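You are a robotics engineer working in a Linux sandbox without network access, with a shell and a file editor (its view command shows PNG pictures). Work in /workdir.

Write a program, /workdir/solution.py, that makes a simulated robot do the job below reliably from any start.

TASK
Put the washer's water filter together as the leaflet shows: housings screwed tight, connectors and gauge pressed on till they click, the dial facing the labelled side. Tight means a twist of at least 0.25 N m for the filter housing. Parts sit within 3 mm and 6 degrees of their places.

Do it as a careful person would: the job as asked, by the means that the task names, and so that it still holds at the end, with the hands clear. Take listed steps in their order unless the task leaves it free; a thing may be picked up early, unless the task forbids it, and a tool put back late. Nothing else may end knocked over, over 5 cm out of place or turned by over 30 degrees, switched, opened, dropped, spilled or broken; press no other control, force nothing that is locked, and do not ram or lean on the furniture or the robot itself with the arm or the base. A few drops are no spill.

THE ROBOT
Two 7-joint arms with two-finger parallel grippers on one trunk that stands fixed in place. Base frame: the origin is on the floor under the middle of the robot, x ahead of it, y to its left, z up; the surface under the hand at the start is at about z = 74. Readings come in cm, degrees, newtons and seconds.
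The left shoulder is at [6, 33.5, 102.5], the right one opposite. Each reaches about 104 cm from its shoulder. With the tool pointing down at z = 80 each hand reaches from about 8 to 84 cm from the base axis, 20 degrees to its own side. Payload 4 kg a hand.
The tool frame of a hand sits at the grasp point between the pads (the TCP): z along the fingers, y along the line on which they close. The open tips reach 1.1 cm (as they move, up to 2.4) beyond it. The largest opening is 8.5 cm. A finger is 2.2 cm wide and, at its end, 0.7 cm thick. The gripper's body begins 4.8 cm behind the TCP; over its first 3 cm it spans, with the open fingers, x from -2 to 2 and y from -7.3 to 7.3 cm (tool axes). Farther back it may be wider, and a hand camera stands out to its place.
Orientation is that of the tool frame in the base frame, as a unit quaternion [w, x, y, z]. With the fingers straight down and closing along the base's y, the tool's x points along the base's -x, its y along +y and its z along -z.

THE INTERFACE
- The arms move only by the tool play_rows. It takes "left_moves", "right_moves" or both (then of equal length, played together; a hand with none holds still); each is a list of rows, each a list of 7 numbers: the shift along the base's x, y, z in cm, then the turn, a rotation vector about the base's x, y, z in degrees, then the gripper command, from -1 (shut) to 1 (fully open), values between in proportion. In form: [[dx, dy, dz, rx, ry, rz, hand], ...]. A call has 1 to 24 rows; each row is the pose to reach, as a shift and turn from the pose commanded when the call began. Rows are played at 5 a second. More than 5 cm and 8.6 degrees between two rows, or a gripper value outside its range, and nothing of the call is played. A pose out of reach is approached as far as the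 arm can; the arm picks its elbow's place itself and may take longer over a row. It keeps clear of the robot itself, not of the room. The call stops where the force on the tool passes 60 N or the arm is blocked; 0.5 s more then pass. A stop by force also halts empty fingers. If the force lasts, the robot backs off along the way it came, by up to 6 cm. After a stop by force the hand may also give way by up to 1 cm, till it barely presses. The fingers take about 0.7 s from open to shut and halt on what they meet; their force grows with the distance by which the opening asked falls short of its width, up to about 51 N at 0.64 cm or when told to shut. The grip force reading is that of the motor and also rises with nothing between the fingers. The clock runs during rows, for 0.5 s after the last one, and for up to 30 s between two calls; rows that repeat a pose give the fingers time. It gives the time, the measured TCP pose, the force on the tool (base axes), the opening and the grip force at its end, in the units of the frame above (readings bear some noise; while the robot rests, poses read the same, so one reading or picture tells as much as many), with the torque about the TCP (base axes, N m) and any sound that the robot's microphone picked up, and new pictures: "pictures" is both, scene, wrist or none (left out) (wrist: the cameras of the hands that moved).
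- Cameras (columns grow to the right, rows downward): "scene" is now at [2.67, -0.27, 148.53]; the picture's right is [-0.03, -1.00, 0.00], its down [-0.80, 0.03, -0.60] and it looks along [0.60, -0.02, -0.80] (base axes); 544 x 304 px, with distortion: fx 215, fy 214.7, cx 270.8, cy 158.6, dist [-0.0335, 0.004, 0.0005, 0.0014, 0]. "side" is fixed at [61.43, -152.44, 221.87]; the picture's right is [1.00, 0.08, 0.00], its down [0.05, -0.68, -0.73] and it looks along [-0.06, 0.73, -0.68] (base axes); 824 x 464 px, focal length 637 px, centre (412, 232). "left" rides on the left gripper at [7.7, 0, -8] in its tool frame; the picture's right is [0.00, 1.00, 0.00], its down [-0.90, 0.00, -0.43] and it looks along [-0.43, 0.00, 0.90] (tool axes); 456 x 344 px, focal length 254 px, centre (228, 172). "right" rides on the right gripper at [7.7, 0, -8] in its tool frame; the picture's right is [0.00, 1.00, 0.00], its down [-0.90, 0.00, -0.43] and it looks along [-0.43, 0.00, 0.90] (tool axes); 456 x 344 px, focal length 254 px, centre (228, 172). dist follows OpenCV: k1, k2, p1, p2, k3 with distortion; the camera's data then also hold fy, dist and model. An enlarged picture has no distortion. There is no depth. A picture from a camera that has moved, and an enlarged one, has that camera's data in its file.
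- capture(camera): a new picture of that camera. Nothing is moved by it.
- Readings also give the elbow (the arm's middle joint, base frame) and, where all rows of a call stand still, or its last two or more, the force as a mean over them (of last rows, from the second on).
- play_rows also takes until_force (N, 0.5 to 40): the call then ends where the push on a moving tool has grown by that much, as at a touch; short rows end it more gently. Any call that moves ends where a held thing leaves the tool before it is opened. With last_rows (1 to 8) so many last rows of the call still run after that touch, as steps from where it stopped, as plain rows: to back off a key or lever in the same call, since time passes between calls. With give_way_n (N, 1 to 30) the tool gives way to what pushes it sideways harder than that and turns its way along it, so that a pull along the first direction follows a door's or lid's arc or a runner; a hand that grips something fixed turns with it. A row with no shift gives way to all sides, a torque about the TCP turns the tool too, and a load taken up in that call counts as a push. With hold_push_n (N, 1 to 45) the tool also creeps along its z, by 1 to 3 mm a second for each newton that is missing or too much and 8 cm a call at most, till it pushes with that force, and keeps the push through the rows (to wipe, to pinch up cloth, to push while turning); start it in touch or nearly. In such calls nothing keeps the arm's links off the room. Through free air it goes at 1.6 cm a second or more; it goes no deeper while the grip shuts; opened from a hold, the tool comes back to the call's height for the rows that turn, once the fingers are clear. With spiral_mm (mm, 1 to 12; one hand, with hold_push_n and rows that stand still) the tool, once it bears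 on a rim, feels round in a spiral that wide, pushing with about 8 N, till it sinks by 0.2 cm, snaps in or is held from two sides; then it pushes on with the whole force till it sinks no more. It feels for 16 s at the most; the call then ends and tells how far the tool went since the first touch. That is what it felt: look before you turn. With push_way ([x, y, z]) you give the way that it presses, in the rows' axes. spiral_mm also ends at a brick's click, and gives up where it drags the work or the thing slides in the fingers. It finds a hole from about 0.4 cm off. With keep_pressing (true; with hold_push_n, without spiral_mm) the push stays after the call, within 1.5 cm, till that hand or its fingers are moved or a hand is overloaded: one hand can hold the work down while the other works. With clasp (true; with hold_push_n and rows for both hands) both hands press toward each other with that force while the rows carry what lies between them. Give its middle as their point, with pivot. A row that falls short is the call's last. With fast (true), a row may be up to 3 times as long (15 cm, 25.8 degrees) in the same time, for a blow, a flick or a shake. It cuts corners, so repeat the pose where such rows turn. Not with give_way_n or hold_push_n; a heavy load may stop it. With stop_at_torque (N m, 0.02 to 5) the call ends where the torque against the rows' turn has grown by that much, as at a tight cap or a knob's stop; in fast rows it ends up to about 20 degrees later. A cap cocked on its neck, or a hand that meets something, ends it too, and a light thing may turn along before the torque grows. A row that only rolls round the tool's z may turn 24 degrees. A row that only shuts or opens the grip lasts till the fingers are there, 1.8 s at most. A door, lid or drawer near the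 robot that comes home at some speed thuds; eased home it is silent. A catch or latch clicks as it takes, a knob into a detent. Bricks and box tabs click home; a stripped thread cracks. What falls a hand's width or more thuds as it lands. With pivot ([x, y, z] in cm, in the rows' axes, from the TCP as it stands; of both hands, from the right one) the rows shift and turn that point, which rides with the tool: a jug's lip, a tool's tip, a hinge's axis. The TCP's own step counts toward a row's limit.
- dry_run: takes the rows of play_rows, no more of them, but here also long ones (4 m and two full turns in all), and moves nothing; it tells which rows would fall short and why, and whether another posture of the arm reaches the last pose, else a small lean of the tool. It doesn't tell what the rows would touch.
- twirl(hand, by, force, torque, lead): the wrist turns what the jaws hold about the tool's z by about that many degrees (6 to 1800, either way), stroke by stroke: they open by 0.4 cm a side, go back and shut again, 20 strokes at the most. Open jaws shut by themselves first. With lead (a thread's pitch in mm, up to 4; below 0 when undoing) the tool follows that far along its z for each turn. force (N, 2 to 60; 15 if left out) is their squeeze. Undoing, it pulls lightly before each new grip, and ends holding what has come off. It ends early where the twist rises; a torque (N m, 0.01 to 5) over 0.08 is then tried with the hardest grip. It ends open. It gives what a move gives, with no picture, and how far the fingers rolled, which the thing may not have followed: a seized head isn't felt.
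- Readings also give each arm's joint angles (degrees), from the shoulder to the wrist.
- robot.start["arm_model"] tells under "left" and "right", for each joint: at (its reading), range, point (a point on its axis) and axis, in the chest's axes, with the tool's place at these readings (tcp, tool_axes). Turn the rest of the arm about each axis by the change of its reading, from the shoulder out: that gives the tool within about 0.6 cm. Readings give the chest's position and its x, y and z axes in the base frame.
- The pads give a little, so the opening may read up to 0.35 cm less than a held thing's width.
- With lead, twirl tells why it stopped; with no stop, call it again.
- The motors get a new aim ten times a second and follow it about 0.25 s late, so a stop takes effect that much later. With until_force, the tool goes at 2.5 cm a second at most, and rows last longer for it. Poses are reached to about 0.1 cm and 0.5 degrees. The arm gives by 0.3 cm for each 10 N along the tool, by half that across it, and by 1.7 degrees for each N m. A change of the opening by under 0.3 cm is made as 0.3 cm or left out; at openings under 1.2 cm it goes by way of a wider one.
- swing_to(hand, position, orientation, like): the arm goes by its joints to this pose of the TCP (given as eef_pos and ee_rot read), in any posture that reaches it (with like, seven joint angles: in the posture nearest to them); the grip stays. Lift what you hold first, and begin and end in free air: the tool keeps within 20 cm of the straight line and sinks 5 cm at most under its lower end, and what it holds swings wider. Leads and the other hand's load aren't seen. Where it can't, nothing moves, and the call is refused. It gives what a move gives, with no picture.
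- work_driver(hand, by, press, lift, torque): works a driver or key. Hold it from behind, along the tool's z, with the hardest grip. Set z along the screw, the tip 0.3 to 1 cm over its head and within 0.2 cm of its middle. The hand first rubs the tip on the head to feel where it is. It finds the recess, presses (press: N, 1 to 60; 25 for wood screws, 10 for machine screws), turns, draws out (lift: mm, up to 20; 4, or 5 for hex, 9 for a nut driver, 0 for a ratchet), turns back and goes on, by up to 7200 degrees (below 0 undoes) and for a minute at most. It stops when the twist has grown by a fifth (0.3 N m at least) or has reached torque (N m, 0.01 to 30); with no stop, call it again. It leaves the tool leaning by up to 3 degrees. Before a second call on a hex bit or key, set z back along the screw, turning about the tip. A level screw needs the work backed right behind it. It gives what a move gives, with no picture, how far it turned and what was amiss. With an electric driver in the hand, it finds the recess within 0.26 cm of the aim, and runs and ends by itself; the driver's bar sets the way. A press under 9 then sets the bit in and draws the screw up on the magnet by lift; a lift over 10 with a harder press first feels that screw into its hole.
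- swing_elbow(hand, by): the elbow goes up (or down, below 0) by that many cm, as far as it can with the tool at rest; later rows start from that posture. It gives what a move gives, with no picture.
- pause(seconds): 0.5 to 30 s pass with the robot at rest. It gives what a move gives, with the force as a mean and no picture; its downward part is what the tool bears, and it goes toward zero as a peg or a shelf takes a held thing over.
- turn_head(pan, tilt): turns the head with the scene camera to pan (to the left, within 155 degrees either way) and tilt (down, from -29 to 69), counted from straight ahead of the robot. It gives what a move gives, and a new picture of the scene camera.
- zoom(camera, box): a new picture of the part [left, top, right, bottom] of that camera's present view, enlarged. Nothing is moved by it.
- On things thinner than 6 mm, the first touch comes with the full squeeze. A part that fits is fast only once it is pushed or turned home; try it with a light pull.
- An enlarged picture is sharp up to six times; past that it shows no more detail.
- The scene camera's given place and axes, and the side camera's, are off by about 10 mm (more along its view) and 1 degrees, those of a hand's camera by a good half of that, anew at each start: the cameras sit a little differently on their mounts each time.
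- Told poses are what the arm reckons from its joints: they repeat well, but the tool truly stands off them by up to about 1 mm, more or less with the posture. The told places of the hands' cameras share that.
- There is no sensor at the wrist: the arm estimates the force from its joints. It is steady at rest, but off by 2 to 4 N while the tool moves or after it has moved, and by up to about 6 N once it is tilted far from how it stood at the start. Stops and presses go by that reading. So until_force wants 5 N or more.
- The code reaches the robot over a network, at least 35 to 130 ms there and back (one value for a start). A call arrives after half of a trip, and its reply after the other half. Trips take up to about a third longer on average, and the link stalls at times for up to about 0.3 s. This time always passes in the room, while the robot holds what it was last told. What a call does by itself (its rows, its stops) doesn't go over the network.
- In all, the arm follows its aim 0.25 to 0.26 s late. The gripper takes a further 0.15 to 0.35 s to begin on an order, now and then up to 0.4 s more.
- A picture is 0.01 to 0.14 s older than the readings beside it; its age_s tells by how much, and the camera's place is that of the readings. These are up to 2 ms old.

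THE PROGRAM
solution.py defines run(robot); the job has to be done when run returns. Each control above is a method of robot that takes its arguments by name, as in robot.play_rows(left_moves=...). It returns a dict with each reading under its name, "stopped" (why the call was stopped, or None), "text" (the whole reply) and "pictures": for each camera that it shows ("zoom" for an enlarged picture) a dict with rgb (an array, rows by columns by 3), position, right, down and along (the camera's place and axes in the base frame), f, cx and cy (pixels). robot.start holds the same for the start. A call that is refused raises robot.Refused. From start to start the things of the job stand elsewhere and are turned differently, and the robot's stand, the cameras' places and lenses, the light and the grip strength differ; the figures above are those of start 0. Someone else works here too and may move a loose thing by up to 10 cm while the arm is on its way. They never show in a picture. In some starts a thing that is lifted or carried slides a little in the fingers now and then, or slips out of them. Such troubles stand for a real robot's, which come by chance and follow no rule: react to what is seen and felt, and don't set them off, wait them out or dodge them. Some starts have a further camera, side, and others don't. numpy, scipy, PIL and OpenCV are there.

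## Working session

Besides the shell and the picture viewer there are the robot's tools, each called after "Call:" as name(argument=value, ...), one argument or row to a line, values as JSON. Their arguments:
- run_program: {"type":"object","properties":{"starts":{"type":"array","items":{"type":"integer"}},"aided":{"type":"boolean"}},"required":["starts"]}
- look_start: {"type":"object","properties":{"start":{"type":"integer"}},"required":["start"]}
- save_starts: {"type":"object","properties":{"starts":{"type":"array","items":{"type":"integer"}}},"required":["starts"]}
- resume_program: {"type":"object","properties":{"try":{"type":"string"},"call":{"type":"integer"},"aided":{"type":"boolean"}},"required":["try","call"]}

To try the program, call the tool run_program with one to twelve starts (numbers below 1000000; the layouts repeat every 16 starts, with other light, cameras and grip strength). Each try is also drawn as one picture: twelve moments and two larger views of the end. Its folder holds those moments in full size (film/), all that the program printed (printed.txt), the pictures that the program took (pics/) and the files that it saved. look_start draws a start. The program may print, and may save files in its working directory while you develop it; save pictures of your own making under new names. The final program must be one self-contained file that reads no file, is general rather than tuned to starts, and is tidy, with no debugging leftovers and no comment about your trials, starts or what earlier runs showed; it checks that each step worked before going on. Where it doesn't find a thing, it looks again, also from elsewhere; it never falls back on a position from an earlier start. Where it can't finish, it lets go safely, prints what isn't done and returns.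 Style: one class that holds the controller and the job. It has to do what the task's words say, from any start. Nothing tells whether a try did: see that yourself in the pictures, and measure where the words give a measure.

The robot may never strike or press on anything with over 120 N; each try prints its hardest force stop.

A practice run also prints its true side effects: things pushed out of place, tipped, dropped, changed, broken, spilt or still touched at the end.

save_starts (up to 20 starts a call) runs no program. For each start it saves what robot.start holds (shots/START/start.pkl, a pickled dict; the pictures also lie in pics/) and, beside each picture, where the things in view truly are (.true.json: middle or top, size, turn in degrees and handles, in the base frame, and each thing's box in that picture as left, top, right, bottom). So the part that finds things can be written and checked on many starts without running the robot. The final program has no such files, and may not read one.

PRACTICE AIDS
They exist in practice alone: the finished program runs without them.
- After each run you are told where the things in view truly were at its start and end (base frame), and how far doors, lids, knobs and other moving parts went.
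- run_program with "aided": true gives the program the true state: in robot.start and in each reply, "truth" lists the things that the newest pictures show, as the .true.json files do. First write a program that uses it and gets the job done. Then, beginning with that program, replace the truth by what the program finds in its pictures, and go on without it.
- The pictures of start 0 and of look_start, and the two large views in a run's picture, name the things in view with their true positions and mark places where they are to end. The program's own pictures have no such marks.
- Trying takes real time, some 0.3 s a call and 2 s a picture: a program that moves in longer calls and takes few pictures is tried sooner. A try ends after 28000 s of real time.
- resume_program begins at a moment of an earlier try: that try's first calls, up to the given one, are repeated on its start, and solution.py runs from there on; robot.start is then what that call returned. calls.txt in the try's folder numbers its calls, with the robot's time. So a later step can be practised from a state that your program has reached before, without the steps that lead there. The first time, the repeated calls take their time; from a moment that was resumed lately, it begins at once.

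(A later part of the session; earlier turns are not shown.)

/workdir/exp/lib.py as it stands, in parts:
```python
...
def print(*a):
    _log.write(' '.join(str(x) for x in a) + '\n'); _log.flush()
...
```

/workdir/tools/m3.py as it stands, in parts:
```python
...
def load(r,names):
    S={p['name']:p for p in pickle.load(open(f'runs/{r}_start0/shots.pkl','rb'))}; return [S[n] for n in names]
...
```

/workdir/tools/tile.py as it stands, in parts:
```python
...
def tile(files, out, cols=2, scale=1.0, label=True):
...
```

```bash
cd /workdir; ls; ls runs/015_start4; cat runs/015_start4/log.txt | head -50; cat runs/015_start4/calls.txt | cut -c1-200; cat src/x_data.py
```

```text
exp
pics
runs
shots
solution.py
src
start0
tools
view
calls.txt
film
film.png
log.txt
pics
printed.txt
shots.pkl
solution.py
t=3.2 left at [ 36.  60. 104.] slack 16 swivel 24 miss [ 0.09 -0.08 -0.02  0.29  0.35 -0.14] q [-81.6, 21.9, -55.3, 90.4, 18.0, 77.0, 104.2]
t=7.2 right at [ 36. -60. 104.] slack 16 swivel 11 miss [-0.05 -0.09 -0.1   0.09  0.07 -0.02] q [-64.1, 16.1, -29.2, 90.8, 8.1, 75.1, 113.8]
Traceback (most recent call last):
  File "solution.py", line 454, in run
    try: d.collect()
         ~~~~~~~~~^^
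  File "solution.py", line 435, in collect
    L = [t for t in truth if t['name'] == 'leaflet'][0]
        ~~~~~~~~~~~~~~~~~~~~~~~~~~~~~~~~~~~~~~~~~~~~^^^
IndexError: list index out of range

1 3.2 s play_rows
2 7.2 s play_rows
3 8.4 s turn_head
4 8.6 s zoom
5 8.7 s zoom
6 8.9 s zoom
7 9.0 s zoom
8 9.2 s zoom
9 9.3 s zoom
10 9.5 s zoom

import pickle, time, traceback
np.set_printoptions(precision=2, suppress=True, linewidth=200)
_log = open('log.txt', 'w')
def log(*a):
    _log.write(' '.join(str(x) for x in a) + '\n'); _log.flush()

class Dev(FilterAssembler):
    shots = []
    def call(self, control, **k):
        t = self.state['time_s']
        r = super().call(control, **k)
        if control == 'swing_to': log('   SWING', r['time_s'] - t, self.swivel(k['hand']))
        if r.get('stopped') or 'reach' in r['text']: log('   STOP', r.get('stopped'), [l for l in r['text'].split('\n') if 'reach' in l])
        return r
    def settle(self, hand, goal):
        log(f"t={self.state['time_s']} {hand} at {goal[:3,3]} slack {slack(hand,goal):.0f} swivel {self.swivel(hand):.0f} miss {step_between(self.pose(hand),goal)} q {self.state[hand+'_joint angles']}")
        super().settle(hand, goal)
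    def keep(self, r, key, cam, name, **more):
        pic = dict(r['pictures'][key], cam=cam, name=name, truth=r.get('truth'), **more)
        for h in SIDES: pic[h + '_pose'] = self.pose(h); pic[h + '_width'] = self.state[h + '_width']
        self.shots.append(pic); return pic
    def zoom_at(self, hand, P, rad, name, **more):
        C = self.pose(hand) @ LENS; q = np.linalg.inv(C) @ np.r_[P, 1]; f = self.robot.start['pictures'][hand]['f']
        u, v, r = 228 + f * q[0] / q[2], 172 + f * q[1] / q[2], f * rad / q[2]
        return self.keep(self.call('zoom', camera=hand, box=[max(0, u - r * 1.326), max(0, v - r), min(456, u + r * 1.326), min(344, v + r)]), 'zoom', hand, name, **more)
    def look_pose(self, P, dist, hands):
        best = None
        for hand in hands:
            yaw, lean = np.meshgrid(np.arange(0, 360, 15), [-30, -15, 0, 15, 30]); yaw = yaw.ravel(); lean = lean.ravel()
            G = shift(*P) @ pointing_down(yaw, lean) @ shift(*(-LENS[:3, 3] - dist * LENS[:3, 2]))
            q = joints_for(hand, G); s = slack(hand, G)
            score = np.minimum(s, 20) - abs(lean) * .1 - abs(q[:, 6] - self.state[hand + '_joint angles'][6]) * .03 + 20 * (np.minimum(self.clearance(G, hand_spheres(8.5)), 2.5) - 2.5)
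            k = score.argmax()
            if best is None or score[k] > best[0]: best = score[k], hand, G[k]
        return best[1:]
    def collect(self):
        for hand in SIDES:
            if self.state[hand + '_joint angles'][1] < 0: self.settle(hand, self.pose(hand))
            self.park(hand)
        self.keep(self.call('turn_head', pan=0, tilt=50), 'scene', 'scene', 'head')
        truth = self.state['truth']; p = self.shots[-1]; k = p['f'] / 215
        for i, v in enumerate((-56, 16)):
            for j in (-1, 0, 1):
                u0 = p['cx'] + (j * 126 - 68) * k; v0 = p['cy'] + v * k
                self.keep(self.call('zoom', camera='scene', box=[u0, v0, u0 + 136 * k, v0 + 76 * k]), 'zoom', 'scene', f'tile{i}{j+1}')
        self.keep(self.call('zoom', camera='scene', box=[p['cx'] - 110 * k, p['cy'] - 115 * k, p['cx'] + 110 * k, p['cy'] + 8 * k]), 'zoom', 'scene', 'leaflet')
        rings = np.array([t['centre'] for t in truth if 'ring' in t['name']]); M = rings.mean(0) - (11.5, 5, 0); M[2] = 74
        L = [t for t in truth if t['name'] == 'leaflet'][0]
        self.things = [SimpleNamespace(pieces=MANIFOLD, pose=shift(*M)), SimpleNamespace(pieces=LEAFLET, pose=shift(*L['centre'][:2], 74) @ turn('z', L['yaw'] + 90) @ shift(-9.65))]
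        parts = [t for t in truth if t['name'] != 'leaflet' and 'ring' not in t['name']]
        for t in parts: self.things.append(SimpleNamespace(pieces=[post(3, 0, t['foot_top_z'][1] - 74, None)], pose=shift(*t['centre'][:2], 74)))
        for hand in ('left', 'right'):
            side = SIDES[hand]; P = M + (0, side * 8 - 1, 3)
            for n, (yaw, lean) in enumerate(((20, 0), (90, -15), (180, 0), (100, 20))):
                G = shift(*P) @ pointing_down(yaw * side, lean) @ shift(*(-LENS[:3, 3] - 27 * LENS[:3, 2]))
                self.travel(hand, G); self.keep(self.call('capture', camera=hand), hand, hand, f'cal{n}', M=M)
            todo = [t for t in parts if self.look_pose(t['centre'], 23, SIDES)[0] == hand] if hand == 'left' else parts
            parts = [t for t in parts if not any(t is u for u in todo)]
            while todo:
                t = min(todo, key=lambda t: length(t['centre'] - self.pose(hand)[:3, 3])); todo = [u for u in todo if u is not t]
                self.travel(hand, self.look_pose(t['centre'], 23, [hand])[1])
                self.zoom_at(hand, t['centre'], max(t['size']) / 2 + 3, t['name'], target=t)
                self.keep(self.call('capture', camera=hand), hand, hand, 'full', target=t)
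            if hand == 'left': self.park(hand)
def run(robot):
    d = Dev(robot)
    try: d.collect()
    except Exception: log(traceback.format_exc())
    pickle.dump(d.shots, open('shots.pkl', 'wb'))
```

```bash
cd /workdir; cat src/a_geo.py src/b_things.py src/d_motion.py
```

```text
"""Puts the washer's water filter together as its leaflet shows.

Lengths are in cm and angles in degrees. A pose is a 4 x 4 matrix; most helpers also take
stacks of them. Everything on the table is modelled by convex pieces, which serve both to
find it in pictures and to keep the hands clear of it.
"""
from types import SimpleNamespace

import cv2
import numpy as np
from scipy.ndimage import gaussian_filter1d
from scipy.spatial.transform import Rotation

UP = np.array([0.0, 0.0, 1.0])


# ------------------------------------------------------------------------------------ poses

def shift(x=0.0, y=0.0, z=0.0):
    x, y, z = np.broadcast_arrays(x, y, z)
    pose = np.tile(np.eye(4), x.shape + (1, 1))
    pose[..., :3, 3] = np.stack([x, y, z], -1)
    return pose


def turn(axis, degrees):
    i, j = {'x': (1, 2), 'y': (2, 0), 'z': (0, 1)}[axis]
    angle = np.radians(degrees)
    pose = np.tile(np.eye(4), np.shape(angle) + (1, 1))
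    pose[..., i, i] = pose[..., j, j] = np.cos(angle)
    pose[..., j, i], pose[..., i, j] = np.sin(angle), -np.sin(angle)
    return pose


def twist(six):
    """The pose of a shift followed by a rotation vector."""
    pose = shift(*six[:3])
    pose[:3, :3] = Rotation.from_rotvec(six[3:], degrees=True).as_matrix()
    return pose


def step_between(start, end):
    """The shift and the rotation vector, in base axes, that lead from one pose to another."""
    rotation = Rotation.from_matrix(end[:3, :3] @ start[:3, :3].T)
    return np.r_[end[:3, 3] - start[:3, 3], rotation.as_rotvec(degrees=True)]


def line(start, end, count):
    """Evenly spaced poses after start, up to end."""
    step = step_between(start, end)
    base = shift(*-start[:3, 3]) @ start
    return [shift(*start[:3, 3]) @ twist(step * k / count) @ base for k in range(1, count + 1)]


def apply(pose, points):
    return points @ np.swapaxes(pose[..., :3, :3], -1, -2) + pose[..., None, :3, 3]


def length(vectors):
    return np.linalg.norm(vectors, axis=-1)


def unit(vectors):
    return vectors / np.maximum(length(vectors), 1e-9)[..., None]


def tilt(pose):
    """Angle between a pose's z axis and the vertical."""
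    return np.degrees(np.arccos(np.clip(pose[..., 2, 2], -1, 1)))


def pointing_down(yaw, lean=0.0):
    """A tool orientation; with lean, the fingers swing away from the hand camera's side."""
    return turn('z', yaw) @ turn('y', 180.0 - lean)


# ------------------------------------------------------------------------------------- arms

SIDES = {'left': 1, 'right': -1}
SHOULDER = np.array([6.0, 33.0, 102.48])
UPPER_ARM, FOREARM, WRIST_TO_TCP = 42.07, 31.43, 30.95
LINK_OFFSETS = (1.18, -1.3)
JOINT_LOW = np.array([-165, 0, -165, 8, -150, 10, -168])
JOINT_HIGH = np.array([165, 120, 165, 143, 150, 115, 168])
SWIVEL = 22.0           # how far the elbow is held out from its highest place
SWIVEL_PLAY = 14.0      # and by how much it may wander
FULL_OPENING = 8.5
LENS = shift(7.7, 0, -8) @ turn('y', -25.6) @ turn('z', 90)


def shoulder(hand):
    return SHOULDER * (1, SIDES[hand], 1)


def wrist_offset(hand, poses):
    return poses[..., :3, 3] - WRIST_TO_TCP * poses[..., :3, 2] - shoulder(hand)


def elbow_axes(hand, reach):
    """The directions up and outward, square to the line from shoulder to wrist."""
    along = unit(reach)
    up = unit(UP - along[..., 2:] * along)
    return up, np.cross(up, along) * SIDES[hand]


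def zyz(matrix):
    return np.degrees(np.stack([np.arctan2(matrix[..., 1, 2], matrix[..., 0, 2]),
                                np.arccos(np.clip(matrix[..., 2, 2], -1, 1)),
                                np.arctan2(matrix[..., 2, 1], -matrix[..., 2, 0])], -1))


def plain_joints(hand, poses, swivel):
    """Elbow-up inverse kinematics of an arm without sideways offsets; beyond reach joint 4 is 0."""
    reach = wrist_offset(hand, poses)
    span = length(reach)[..., None]
    up, out = elbow_axes(hand, reach)
    near = np.clip((UPPER_ARM ** 2 - FOREARM ** 2 + span ** 2) / (2 * span * UPPER_ARM), -.9999, .9999)
    aside = np.cos(np.radians(swivel)) * up + np.sin(np.radians(swivel)) * out
    z = near * reach / span + np.sqrt(1 - near ** 2) * aside
    x = unit(reach - z * np.sum(reach * z, -1, keepdims=True))
    upper = np.stack([x, np.cross(z, x), z], -1)
    bend = (span[..., 0] ** 2 - UPPER_ARM ** 2 - FOREARM ** 2) / (2 * UPPER_ARM * FOREARM)
    elbow = np.degrees(np.arccos(np.clip(bend, -1, 1)))
    lower = upper @ turn('y', elbow)[..., :3, :3]
    wrist = np.swapaxes(lower, -1, -2) @ (poses @ turn('z', 180))[..., :3, :3]
    side = SIDES[hand]
    return np.concatenate([zyz(upper) * (-side, 1, side), elbow[..., None], zyz(wrist) * (side, 1, side)], -1)


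def pose_for(hand, joints, offsets=LINK_OFFSETS):
    """Forward kinematics."""
    side = SIDES[hand]
    q = np.moveaxis(joints * (-side, 1, side, 1, side, 1, side), -1, 0)
    return (shift(*shoulder(hand)) @ turn('z', q[0]) @ turn('y', q[1]) @ shift(y=side * offsets[0])
            @ turn('z', q[2]) @ shift(z=UPPER_ARM) @ turn('y', q[3]) @ shift(0, side * offsets[1], FOREARM)
            @ turn('z', q[4]) @ turn('y', q[5]) @ turn('z', q[6] + 180) @ shift(z=WRIST_TO_TCP))


def joints_for(hand, poses, swivel=SWIVEL):
    """Inverse kinematics, corrected once for the links' sideways offsets."""
    joints = plain_joints(hand, poses, swivel)
    corrected = poses.copy()
    corrected[..., :3, 3] -= (pose_for(hand, joints) - pose_for(hand, joints, (0, 0)))[..., :3, 3]
    return plain_joints(hand, corrected, swivel)


def slack(hand, poses):
    """Degrees by which the worst joint stays in its working range, wherever the elbow wanders."""
    joints = np.stack([joints_for(hand, poses, SWIVEL + play) for play in (-SWIVEL_PLAY, SWIVEL_PLAY)])
    off_trunk = 3 * (wrist_offset(hand, poses)[..., 0] - 12)
    return np.minimum(np.minimum(joints - JOINT_LOW, JOINT_HIGH - joints).min(axis=(0, -1)), off_trunk)


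def within_reach(hand, poses):
    """The poses, drawn level toward the shoulder where the arm would be stretched."""
    reach = wrist_offset(hand, poses)
    allowed = np.sqrt(np.maximum((UPPER_ARM + FOREARM - 1.0) ** 2 - reach[..., 2] ** 2, 0))
    back = unit(reach[..., :2]) * np.maximum(length(reach[..., :2]) - allowed, 0)[..., None]
    return shift(-back[..., 0], -back[..., 1]) @ poses


def tip_reach(opening):
    """How far the fingertips stand beyond the TCP."""
    return np.sqrt(5.75 ** 2 - (opening / 2 - 0.55) ** 2) - 3.3


def hand_spheres(opening):
    """Spheres (x, y, z, radius) in the tool frame that cover fingers, body, cameras and wrist."""
    half, tip = opening / 2, tip_reach(opening)
    finger = [(x, half + y, tip - back, 0) for x in (-1.1, -.37, .37, 1.1)
              for back, thick in ((0, .7), (.7, .8), (1.4, 1.15), (2.4, 1.3), (3.5, 1.3)) for y in (0, thick)]
    links = [(x, y, z, 1.1) for x in (-.7, .7)
             for y, z in ((half + 1.1, tip - 4.3), (half + 2.1, tip - 5.6), (half * .6 + 3.7, tip * .5 - 6.3))]
    one_side = np.array(finger + links + [(0, 3, -6.9, 2.1), (0, 5, -9, 2), (6, 3.3, -14, 2.3)])
    middle = [(0, 0, -6.9, 2.1), (0, 0, -10.5, 4.2), (0, 0, -14, 4.4), (0, 0, -19, 4.6), (0, 0, -25, 5.5),
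              (0, 0, -31, 6), (8, 0, -8.8, 1.9), (6, 0, -10.5, 1.6), (6, 0, -14, 2.3), (-4.3, 0, -10.5, 2.2)]
    return np.vstack([one_side, one_side * (1, -1, 1, 1), middle])


# ----------------------------------------------------------------------------------- shapes

def turned(profile, colour, at=np.eye(4), core=(0.0, 0.0)):
    """A convex piece: (height, radius) pairs swept round a rectangle of half sides core."""
    profile, core = np.array(profile, float), np.array(core, float)
    angles = (np.arange(48) + .5) * np.pi / 24
    round_ = np.stack([np.cos(angles), np.sin(angles)], -1)
    corners = np.vstack([np.c_[np.sign(round_) * core + radius * round_, np.full(48, z)] for z, radius in profile])
    corners = apply(at, corners)
    middle = corners.mean(0)
    return SimpleNamespace(profile=profile, core=core, colour=colour, inverse=np.linalg.inv(at), corners=corners,
                           middle=middle, size=length(corners - middle).max())


def post(radius, bottom, top, colour, x=0.0, y=0.0, bevel=0.0):
    return turned([(bottom, radius), (top - bevel - 1e-3, radius), (top, radius - bevel)], colour, shift(x, y))


def block(xs, ys, bottom, top, colour, at=np.eye(4)):
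    core = (np.ptp(xs) / 2 - .1, np.ptp(ys) / 2 - .1)
    return turned([(bottom, .1), (top, .1)], colour, at @ shift(np.mean(xs), np.mean(ys)), core)


def distance_to(piece, points):
    """Signed distance of points, given in the frame of the piece's thing."""
    local = points @ piece.inverse[:3, :3].T + piece.inverse[:3, 3]
    heights, radii = piece.profile.T
    beside = np.abs(local[..., :2]) - piece.core
    across = (length(np.maximum(beside, 0)) + np.minimum(beside.max(-1), 0)
              - np.interp(local[..., 2], heights, radii))
    along = np.maximum(heights[0] - local[..., 2], local[..., 2] - heights[-1])
    return np.hypot(np.maximum(across, 0), np.maximum(along, 0)) + np.minimum(np.maximum(across, along), 0)


# ----------------------------------------------------------------------------------- things
# The manifold's frame has its origin on the table under the middle boss, x away from the
# labelled side and y toward IN. A part's frame has its origin at its foot and z up its axis.

TABLE = 74.0
BOSSES = {'sediment': (8.2, 'white'), 'carbon': (0.0, 'black'), 'resin': (-8.2, 'orange')}
PORTS = {'inlet': (14.6, 'blue'), 'outlet': (-14.6, 'green')}
GAUGE_PORT = -19.2
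BOSS_TOP, SPIGOT_TOP, PORT_TOP, GAUGE_PORT_TOP, RACK_TOP = 4.3, 5.8, 5.3, 4.35, 1.2

MANIFOLD = [block((-5.1, 5.1), (-22.2, 18.4), 0, .3, None), block((-3.6, 3.6), (-20.7, 16.8), .3, 2.7, 'dark'),
            *(post(2.19, 2.7, BOSS_TOP, 'dark', y=y, bevel=.2) for y, _ in BOSSES.values()),
            *(post(.65, BOSS_TOP, SPIGOT_TOP, colour, y=y, bevel=.2) for y, colour in BOSSES.values()),
            *(post(1.39, 2.7, 3.5, colour, y=y) for y, colour in PORTS.values()),
            *(post(1.04, 3.5, PORT_TOP, 'brass', y=y, bevel=.1) for y, _ in PORTS.values()),
            post(.89, 2.7, GAUGE_PORT_TOP, 'brass', y=GAUGE_PORT, bevel=.1)]
RACK = [block((9.1, 13.9), (-8.4, 18.4), 0, .5, 'wood'),
        block((10.1, 10.7), (-6.7, 16.7), .5, RACK_TOP, 'wood'), block((12.3, 12.9), (-6.7, 16.7), .5, RACK_TOP, 'wood')]
STAND = [block((9.5, 13.5), (-24.0, -11.6), 0, .8, 'wood'),
         post(1.2, .8, 2.1, 'wood', 11.5, -14.8), post(1.0, .8, 2.3, 'wood', 11.5, -20.8)]
LEAFLET = [block((0, .4), (-21, 21), 0, 27.5, 'white', turn('y', 15))]


def cartridge(colour):
    return [post(1.89, 0, .5, 'grey'), post(1.87, .5, 7.5, colour), post(1.89, 7.5, 8, 'grey', bevel=.1)]


def connector(colour):
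    return [turned([(0, 1.38), (3.5, 1.38), (3.8, 1.09)], colour), post(.65, 3.8, 6, colour, bevel=.1)]


RING = [post(2.75, 0, .5, 'red')]
HOUSING = [post(2.83, 0, 1.9, 'white'), post(2.58, 1.9, 9.65, 'teal', bevel=.3)]
STRAINER = [post(.7, 0, .3, 'yellow'), post(.66, .3, 2.8, None), post(.7, 2.8, 3.2, 'yellow', bevel=.1)]
GAUGE = [turned([(0, .4), (.1, .49), (1.6, .49)], 'brass'), post(.76, 1.6, 2.6, 'brass'),
         turned([(-.92, 2.1), (.77, 2.1), (.92, 1.95)], 'grey', shift(z=4.6) @ turn('y', 90))]


class FilterAssembler:
    """Drives the robot and does the job."""

    def __init__(self, robot):
        self.robot = robot
        self.state = dict(robot.start)
        self.opening = {hand: FULL_OPENING for hand in SIDES}
        self.load = {hand: None for hand in SIDES}
        self.table = TABLE
        self.things = []

    # ------------------------------------------------------------------------------ moving

    def call(self, control, **arguments):
        reply = getattr(self.robot, control)(**arguments)
        self.state.update(reply)
        return reply

    def pose(self, hand):
        w, x, y, z = self.state[f'{hand}_ee_rot']
        pose = shift(*self.state[f'{hand}_eef_pos'])
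        pose[:3, :3] = Rotation.from_quat([x, y, z, w]).as_matrix()
        return pose

    def play(self, hand, steps, **options):
        """Plays rows of shifts and turns with the present opening; returns why they stopped."""
        command = 2 * self.opening[hand] / FULL_OPENING - 1
        rows = [[*map(float, step), float(command)] for step in steps]
        return self.call('play_rows', **{f'{hand}_moves': rows}, pictures='none', **options)['stopped']

    def follow(self, hand, waypoints, **options):
        """Runs through the waypoints as fast as rows may; returns why it stopped short."""
        rows, last, before = [], self.pose(hand), self.pose(hand)
        for waypoint in waypoints:
            for pose in line(before, waypoint, 1 + int(8 * self.row_share(before, waypoint))):
                if self.row_share(last, pose) > 1:
                    rows.append(before)
                    last = before
                before = pose
        rows.append(before)
        while rows:
            start = self.pose(hand)
            rows[:1] = line(start, rows[0], 1 + int(self.row_share(start, rows[0]) / 1.02))
            count = next((k for k, row in enumerate(rows[:24]) if length(step_between(start, row)[3:]) > 165), 24)
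            stopped = self.play(hand, [step_between(start, row) for row in rows[:count]], **options)
            if stopped:
                return stopped
            del rows[:count]
        return None

    @staticmethod
    def row_share(start, end):
        step = step_between(start, end)
        return max(length(step[:3]) / 4.8, length(step[3:]) / 8.3)

    def move(self, hand, *waypoints):
        stopped = self.follow(hand, waypoints)
        if stopped:
            raise RuntimeError(f'the {hand} hand {stopped}')

    def grip(self, hand, opening):
        self.opening[hand] = float(np.clip(opening, 0, FULL_OPENING))
        self.play(hand, [np.zeros(6)])
        return self.state[f'{hand}_width']

    def swivel(self, hand):
        up, out = elbow_axes(hand, wrist_offset(hand, self.pose(hand)))
        elbow = self.state[f'{hand}_elbow'] - shoulder(hand)
        return np.degrees(np.arctan2(elbow @ out, elbow @ up))

    def settle(self, hand, goal):
        """Swings the arm into the planned posture if it fell short or its elbow has wandered."""
        joints = self.state[f'{hand}_joint angles']
        miss = step_between(self.pose(hand), goal)
        if (abs(self.swivel(hand) - SWIVEL) > SWIVEL_PLAY + 4 or min(joints[1], joints[5]) < 0
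                or length(miss[:3]) > .5 or length(miss[3:]) > 2):
            x, y, z, w = Rotation.from_matrix(goal[:3, :3]).as_quat()
            self.call('swing_to', hand=hand, position=goal[:3, 3].tolist(), orientation=[w, x, y, z],
                      like=joints_for(hand, goal).tolist())

    def clearance(self, poses, spheres, but=()):
        """For each pose, the least gap (up to 3 cm) between spheres riding on it and the known things."""
        points = apply(poses, spheres[:, :3])
        radii = np.broadcast_to(spheres[:, 3], points.shape[:-1])
        gaps = np.full(radii.shape, 3.0)
        for thing in self.things:
            if thing.pose is None or any(thing is other for other in but):
                continue
            local = (points - thing.pose[:3, 3]) @ thing.pose[:3, :3]
            span = max(length(piece.middle) + piece.size for piece in thing.pieces)
            near = length(local) - radii < span + 3
            if near.any():
                nearest = np.min([distance_to(piece, local[near]) for piece in thing.pieces], 0)
                gaps[near] = np.minimum(gaps[near], nearest - radii[near])
        return gaps.min(-1)

    @staticmethod
    def lowest(poses, spheres):
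        return (apply(poses, spheres[:, :3])[..., 2] - spheres[:, 3]).min(-1)

    def route(self, hand, goal, spheres):
        """The lowest way to the goal that passes over everything, found by blending the joints."""
        start = self.pose(hand)
        if self.row_share(start, goal) < 1.5:
            return [goal]
        ends = joints_for(hand, np.stack([start, goal]))
        middle = pose_for(hand, np.linspace(*ends, 30))
        floor = self.lowest(middle, spheres)
        best = None
        for level in self.table + np.arange(9.5, 34, 2):
            high = within_reach(hand, shift(z=np.maximum(level - floor, 0)) @ middle)
            ramps = np.array(line(start, high[0], 8) + line(goal, high[-1], 8))
            at_ends = np.repeat(self.clearance(np.stack([start, goal]), spheres), 8)
            room = min(self.clearance(high, spheres).min() - 2.2,
                       (self.clearance(ramps, spheres) - np.minimum(at_ends, 1.5) + .3).min())
            if best is None or room > best[0] + .1:
                best = room, high
            if room >= 0:
                break
        if best[0] < -1.7:
            raise RuntimeError(f'the {hand} hand has no free way')
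        return [*best[1], goal]

    def travel(self, hand, goal, opening=None):
        """Takes the hand through free air to the goal, setting the opening on the way."""
        spheres = hand_spheres(self.state[f'{hand}_width'])
        if opening is not None:
            self.opening[hand] = opening
            spheres = np.vstack([spheres, hand_spheres(opening)])
        self.move(hand, *self.route(hand, goal, spheres))
        self.settle(hand, goal)

    def park(self, hand):
        side = SIDES[hand]
        self.travel(hand, shift(36, 60 * side, 104) @ pointing_down(100 * side))
```

```bash
cd /workdir; cat tools/meas.py; cat tools/tile.py
```

```text
"""offline: fit dimensions of convex turned pieces to many pictures"""
import pickle, cv2, numpy as np
from scipy.spatial.transform import Rotation as Rot
from scipy.ndimage import map_coordinates, gaussian_filter1d
np.set_printoptions(precision=3, suppress=True, linewidth=200)
ANG=np.linspace(0,2*np.pi,72,endpoint=False)
def cam(pic, d):
    A=np.array([pic['right'],pic['down'],pic['along']]); A=Rot.from_matrix(A).as_matrix(); c=np.array(pic['position'])
    return Rot.from_rotvec(np.radians(d[3:6])).as_matrix().T@A, c+A.T@d[:3], pic['f']*(1+(d[6]/100 if len(d)>6 else 0)), np.array([pic['cx'],pic['cy']])
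def proj(C,X):
    q=(X-C[1])@C[0].T; return q[:,:2]/q[:,2:]*C[2]+C[3]
def pts(piece):
    o,R,prof=piece[:3]; prof=np.array(prof,float)
    L=np.stack([np.outer(prof[:,1],np.cos(ANG)),np.outer(prof[:,1],np.sin(ANG)),np.repeat(prof[:,:1],len(ANG),1)],-1).reshape(-1,3)
    return L@np.asarray(R).T+o
def inside(piece,X,eps=0.03):
    o,R,prof=piece[:3]; prof=np.array(prof,float); L=(X-o)@np.asarray(R)
    z=L[...,2]; return (z>prof[0,0]+eps)&(z<prof[-1,0]-eps)&(np.hypot(L[...,0],L[...,1])<np.interp(z,prof[:,0],prof[:,1])-eps)
def outline(pieces,k,C,shape,step=4):
    X=pts(pieces[k]); 
    if ((X-C[1])@C[0][2]).min()<1: return None
    uv=proj(C,X); h=cv2.convexHull(uv.astype(np.float32),returnPoints=False)[:,0]
    h=np.r_[h,h[0]]; seg=np.diff(uv[h],axis=0); L=np.linalg.norm(seg,axis=1); cum=np.r_[0,np.cumsum(L)]
    s=np.linspace(0,cum[-1],int(np.clip(cum[-1]/step,16,120)),endpoint=False); i=np.clip(np.searchsorted(cum,s,'right')-1,0,len(L)-1); t=((s-cum[i])/np.maximum(L[i],1e-9))[:,None]
    a,b=h[i],h[i+1]; P=X[a]*(1-t)+X[b]*t; n=np.c_[seg[i,1],-seg[i,0]]/np.maximum(L[i],1e-9)[:,None]
    p=proj(C,P); n*=np.sign(np.mean(np.sum((p-p.mean(0))*n,1)))
    d=C[1]-P; d/=np.linalg.norm(d,axis=1)[:,None]; ray=P[:,None]+d[:,None]*np.r_[0,np.geomspace(.05,10,40)][None,:,None]
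    ok=(p[:,0]>3)&(p[:,0]<shape[1]-4)&(p[:,1]>3)&(p[:,1]<shape[0]-4)
    for j,q in enumerate(pieces):
        if j!=k: ok&=~inside(q,ray).any(1)
    return a[ok],b[ok],t[ok],n[ok]
def feat(rgb):
    lab=cv2.cvtColor(rgb.astype(np.float32)/255,cv2.COLOR_RGB2Lab); return lab*np.array([.6,1,1],np.float32)
def search(F,p,n,w):
    s=np.arange(-w-2,w+2.01,.5); xy=(p[:,None]+n[:,None]*s[None,:,None]-.5).astype(np.float32)
    tn=np.c_[-n[:,1],n[:,0]].astype(np.float32)[:,None]
    prof=sum(cv2.remap(F,*(xy+k*tn).transpose(2,0,1),cv2.INTER_LINEAR,borderMode=cv2.BORDER_REPLICATE) for k in(-1,0,1))/3
    g=np.linalg.norm(gaussian_filter1d(prof,1.5,axis=1,order=1),axis=2)*2
    sc=g*np.exp(-.5*(s/w)**2*2); sc[:,:2]=0; sc[:,-2:]=0
    sc[:,1:-1]*=(g[:,1:-1]>=g[:,2:])&(g[:,1:-1]>=g[:,:-2])
    j=np.clip(sc.argmax(1),1,len(s)-2); r=np.arange(len(p)); a,b,c=g[r,j-1],g[r,j],g[r,j+1]
    return s[j]+.25*np.clip((a-c)/np.minimum(a-2*b+c,-1e-6),-1,1), np.where(sc[r,j]>0,b,0)
def fit(pics,model,P,sig,widths=(.5,.3,.2,.12,.08,.06),draw=None,perview=None):
    """model(P,pic)->pieces ; P dict of values; sig dict of prior sigmas of free values"""
    P=dict(P); keys=list(sig); P0=dict(P)
    def C(P,p):
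        d=np.array([P.get(f"{p['cam']}{i}",0) for i in range(7)]); c=cam(p,d)
        return c[0],c[1]+np.array([P.get(f"{p.get('grp')}_{i}",0) for i in range(3)]),c[2],c[3]
    for p in pics: p.setdefault('F',feat(p['rgb']))
    for w in widths:
        obs=[]
        for p in pics:
            c=C(P,p); pcs=model(P,p); o=[]
            for k in range(len(pcs)):
                if len(pcs[k])>3 and not pcs[k][3]: continue
                ol=outline(pcs,k,c,p['rgb'].shape)
                if ol is None or len(ol[0])<3: continue
                a,b,t,n=ol; X=pts(pcs[k]); X=X[a]*(1-t)+X[b]*t; uv=proj(c,X); sc=c[2]/np.mean((X-c[1])@c[0][2])
                d,g=search(p['F'],uv,n,max(w*sc,1.5)); o.append((k,a,b,t,n,uv+n*d[:,None],np.clip(g/3,0,1),sc))
            obs.append(o)
        def res1(P,p,o):
            c=C(P,p); pcs=model(P,p); r=[np.zeros(0)]
            for k,a,b,t,n,tg,g,sc in o:
                X=pts(pcs[k]); r.append(np.sum((proj(c,X[a]*(1-t)+X[b]*t)-tg)*n,1)/sc)
            return np.concatenate(r)
        def res(P): return np.concatenate([res1(P,p,o) for p,o in zip(pics,obs)])
        G=np.concatenate([x[6] for o in obs for x in o]); r=res(P)
        J=np.stack([(res({**P,k:P[k]+1e-3})-r)/1e-3 for k in keys],1); dx=np.zeros(len(keys)); S=np.array([1/sig[k]**2 for k in keys]); off=np.array([P[k]-P0[k] for k in keys])
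        for it in range(10):
            W=G/(1+((r+J@dx)/(w/4))**2)/0.05**2
            H=J.T@(J*W[:,None])+np.diag(S); dx=-np.linalg.solve(H,J.T@(W*r)+S*off)
        for k,d in zip(keys,dx): P[k]+=d
        print('w',w,'n',len(r),'med|r|',round(float(np.median(abs(r+J@dx))),4))
    if draw is not None:
        for p in pics:
            im=cv2.resize(p['rgb'],None,fx=2,fy=2,interpolation=cv2.INTER_CUBIC); c=C(P,p); pcs=model(P,p)
            for k in range(len(pcs)):
                ol=outline(pcs,k,c,p['rgb'].shape)
                if ol is None: continue
                a,b,t,n=ol; X=pts(pcs[k])
                for u in proj(c,X[a]*(1-t)+X[b]*t): cv2.circle(im,tuple((u*2*8-4).astype(int)),10,(255,0,255),-1,cv2.LINE_AA,3)
            draw[p['name']]=im
    return P
import sys, numpy as np
from PIL import Image, ImageDraw
def tile(files, out, cols=2, scale=1.0, label=True):
    ims=[Image.open(f).convert('RGB') if isinstance(f,str) else Image.fromarray(f) for f in files]
    ims=[i.resize((int(i.width*scale),int(i.height*scale)),Image.LANCZOS) for i in ims]
    w=max(i.width for i in ims);h=max(i.height for i in ims)
    rows=(len(ims)+cols-1)//cols
    o=Image.new('RGB',(w*cols,h*rows))
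    for k,i in enumerate(ims):
        if label and isinstance(files[k],str):
            ImageDraw.Draw(i).text((2,2),files[k].split('/')[-1] if label is True else files[k],fill=(255,0,255))
        o.paste(i,((k%cols)*w,(k//cols)*h))
    o.save(out)
if __name__=='__main__':
    tile(sys.argv[4:],sys.argv[1],int(sys.argv[2]),float(sys.argv[3]))
```

```bash
cd /workdir; cat > /tmp/v.py <<'E'
import pickle,sys
sys.path.insert(0,'tools')
from tile import tile
S=pickle.load(open('runs/015_start4/shots.pkl','rb'))
for s in S: print(s['name'], s['rgb'].shape, s['f'], s['cx'], s['cy'], s['position'], [t['name'] for t in (s['truth'] or [])], [k for k in s if k not in('rgb','truth')])
tile([s['rgb'] for s in S],'view/a.png',3,0.9)
E
python3 /tmp/v.py; python3 -c "
import json
for t in json.load(open('/workdir/shots/4/pics/000_scene.true.json')): print(t)
" 2>&1 | cut -c1-400; ls shots/4/pics
```

```text
head (304, 544, 3) 205.2 270.8 158.6 [  3.06   0.   149.02] ['sealing ring', 'sediment cartridge', 'sealing ring', 'carbon cartridge', 'sealing ring', 'resin cartridge', 'mesh strainer', 'filter housing', 'filter housing', 'filter housing', 'inlet connector', 'outlet connector', 'pressure gauge'] ['position', 'right', 'down', 'along', 'f', 'cx', 'cy', 'fy', 'dist', 'model', 'age_s', 'cam', 'name', 'left_pose', 'left_width', 'right_pose', 'right_width']
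tile00 (307, 544, 3) 822.5 766.8 225.0 [  3.06   0.   149.02] ['sealing ring', 'sediment cartridge', 'sealing ring', 'carbon cartridge', 'sealing ring', 'resin cartridge', 'mesh strainer', 'filter housing', 'filter housing', 'filter housing', 'inlet connector', 'outlet connector', 'pressure gauge'] ['position', 'right', 'down', 'along', 'f', 'cx', 'cy', 'age_s', 'cam', 'name', 'left_pose', 'left_width', 'right_pose', 'right_width']
tile01 (307, 544, 3) 855.1 272.3 225.6 [  3.06   0.   149.02] ['sealing ring', 'sediment cartridge', 'sealing ring', 'carbon cartridge', 'sealing ring', 'resin cartridge', 'mesh strainer', 'filter housing', 'filter housing', 'filter housing', 'inlet connector', 'outlet connector', 'pressure gauge'] ['position', 'right', 'down', 'along', 'f', 'cx', 'cy', 'age_s', 'cam', 'name', 'left_pose', 'left_width', 'right_pose', 'right_width']
tile02 (307, 544, 3) 831.2 -224.7 225.4 [  3.06   0.   149.02] ['sealing ring', 'sediment cartridge', 'sealing ring', 'carbon cartridge', 'sealing ring', 'resin cartridge', 'mesh strainer', 'filter housing', 'filter housing', 'filter housing', 'inlet connector', 'outlet connector', 'pressure gauge'] ['position', 'right', 'down', 'along', 'f', 'cx', 'cy', 'age_s', 'cam', 'name', 'left_pose', 'left_width', 'right_pose', 'right_width']
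tile10 (307, 544, 3) 818.6 765.8 -58.4 [  3.06   0.   149.02] ['sealing ring', 'sediment cartridge', 'sealing ring', 'carbon cartridge', 'sealing ring', 'resin cartridge', 'mesh strainer', 'filter housing', 'filter housing', 'filter housing', 'inlet connector', 'outlet connector', 'pressure gauge'] ['position', 'right', 'down', 'along', 'f', 'cx', 'cy', 'age_s', 'cam', 'name', 'left_pose', 'left_width', 'right_pose', 'right_width']
tile11 (307, 544, 3) 852.2 272.5 -62.6 [  3.06   0.   149.02] ['sealing ring', 'sediment cartridge', 'sealing ring', 'carbon cartridge', 'sealing ring', 'resin cartridge', 'mesh strainer', 'filter housing', 'filter housing', 'filter housing', 'inlet connector', 'outlet connector', 'pressure gauge'] ['position', 'right', 'down', 'along', 'f', 'cx', 'cy', 'age_s', 'cam', 'name', 'left_pose', 'left_width', 'right_pose', 'right_width']
tile12 (307, 544, 3) 828.5 -223.9 -59.9 [  3.06   0.   149.02] ['sealing ring', 'sediment cartridge', 'sealing ring', 'carbon cartridge', 'sealing ring', 'resin cartridge', 'mesh strainer', 'filter housing', 'filter housing', 'filter housing', 'inlet connector', 'outlet connector', 'pressure gauge'] ['position', 'right', 'down', 'along', 'f', 'cx', 'cy', 'age_s', 'cam', 'name', 'left_pose', 'left_width', 'right_pose', 'right_width']
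leaflet (307, 544, 3) 521.8 272.7 286.4 [  3.06   0.   149.02] ['sealing ring', 'sediment cartridge', 'sealing ring', 'carbon cartridge', 'sealing ring', 'resin cartridge', 'mesh strainer', 'filter housing', 'filter housing', 'filter housing', 'inlet connector', 'outlet connector', 'pressure gauge'] ['position', 'right', 'down', 'along', 'f', 'cx', 'cy', 'age_s', 'cam', 'name', 'left_pose', 'left_width', 'right_pose', 'right_width']
time_s
things
000_left.json
000_left.png
000_left.true.json
000_right.json
000_right.png
000_right.true.json
000_scene.json
000_scene.png
000_scene.true.json
```

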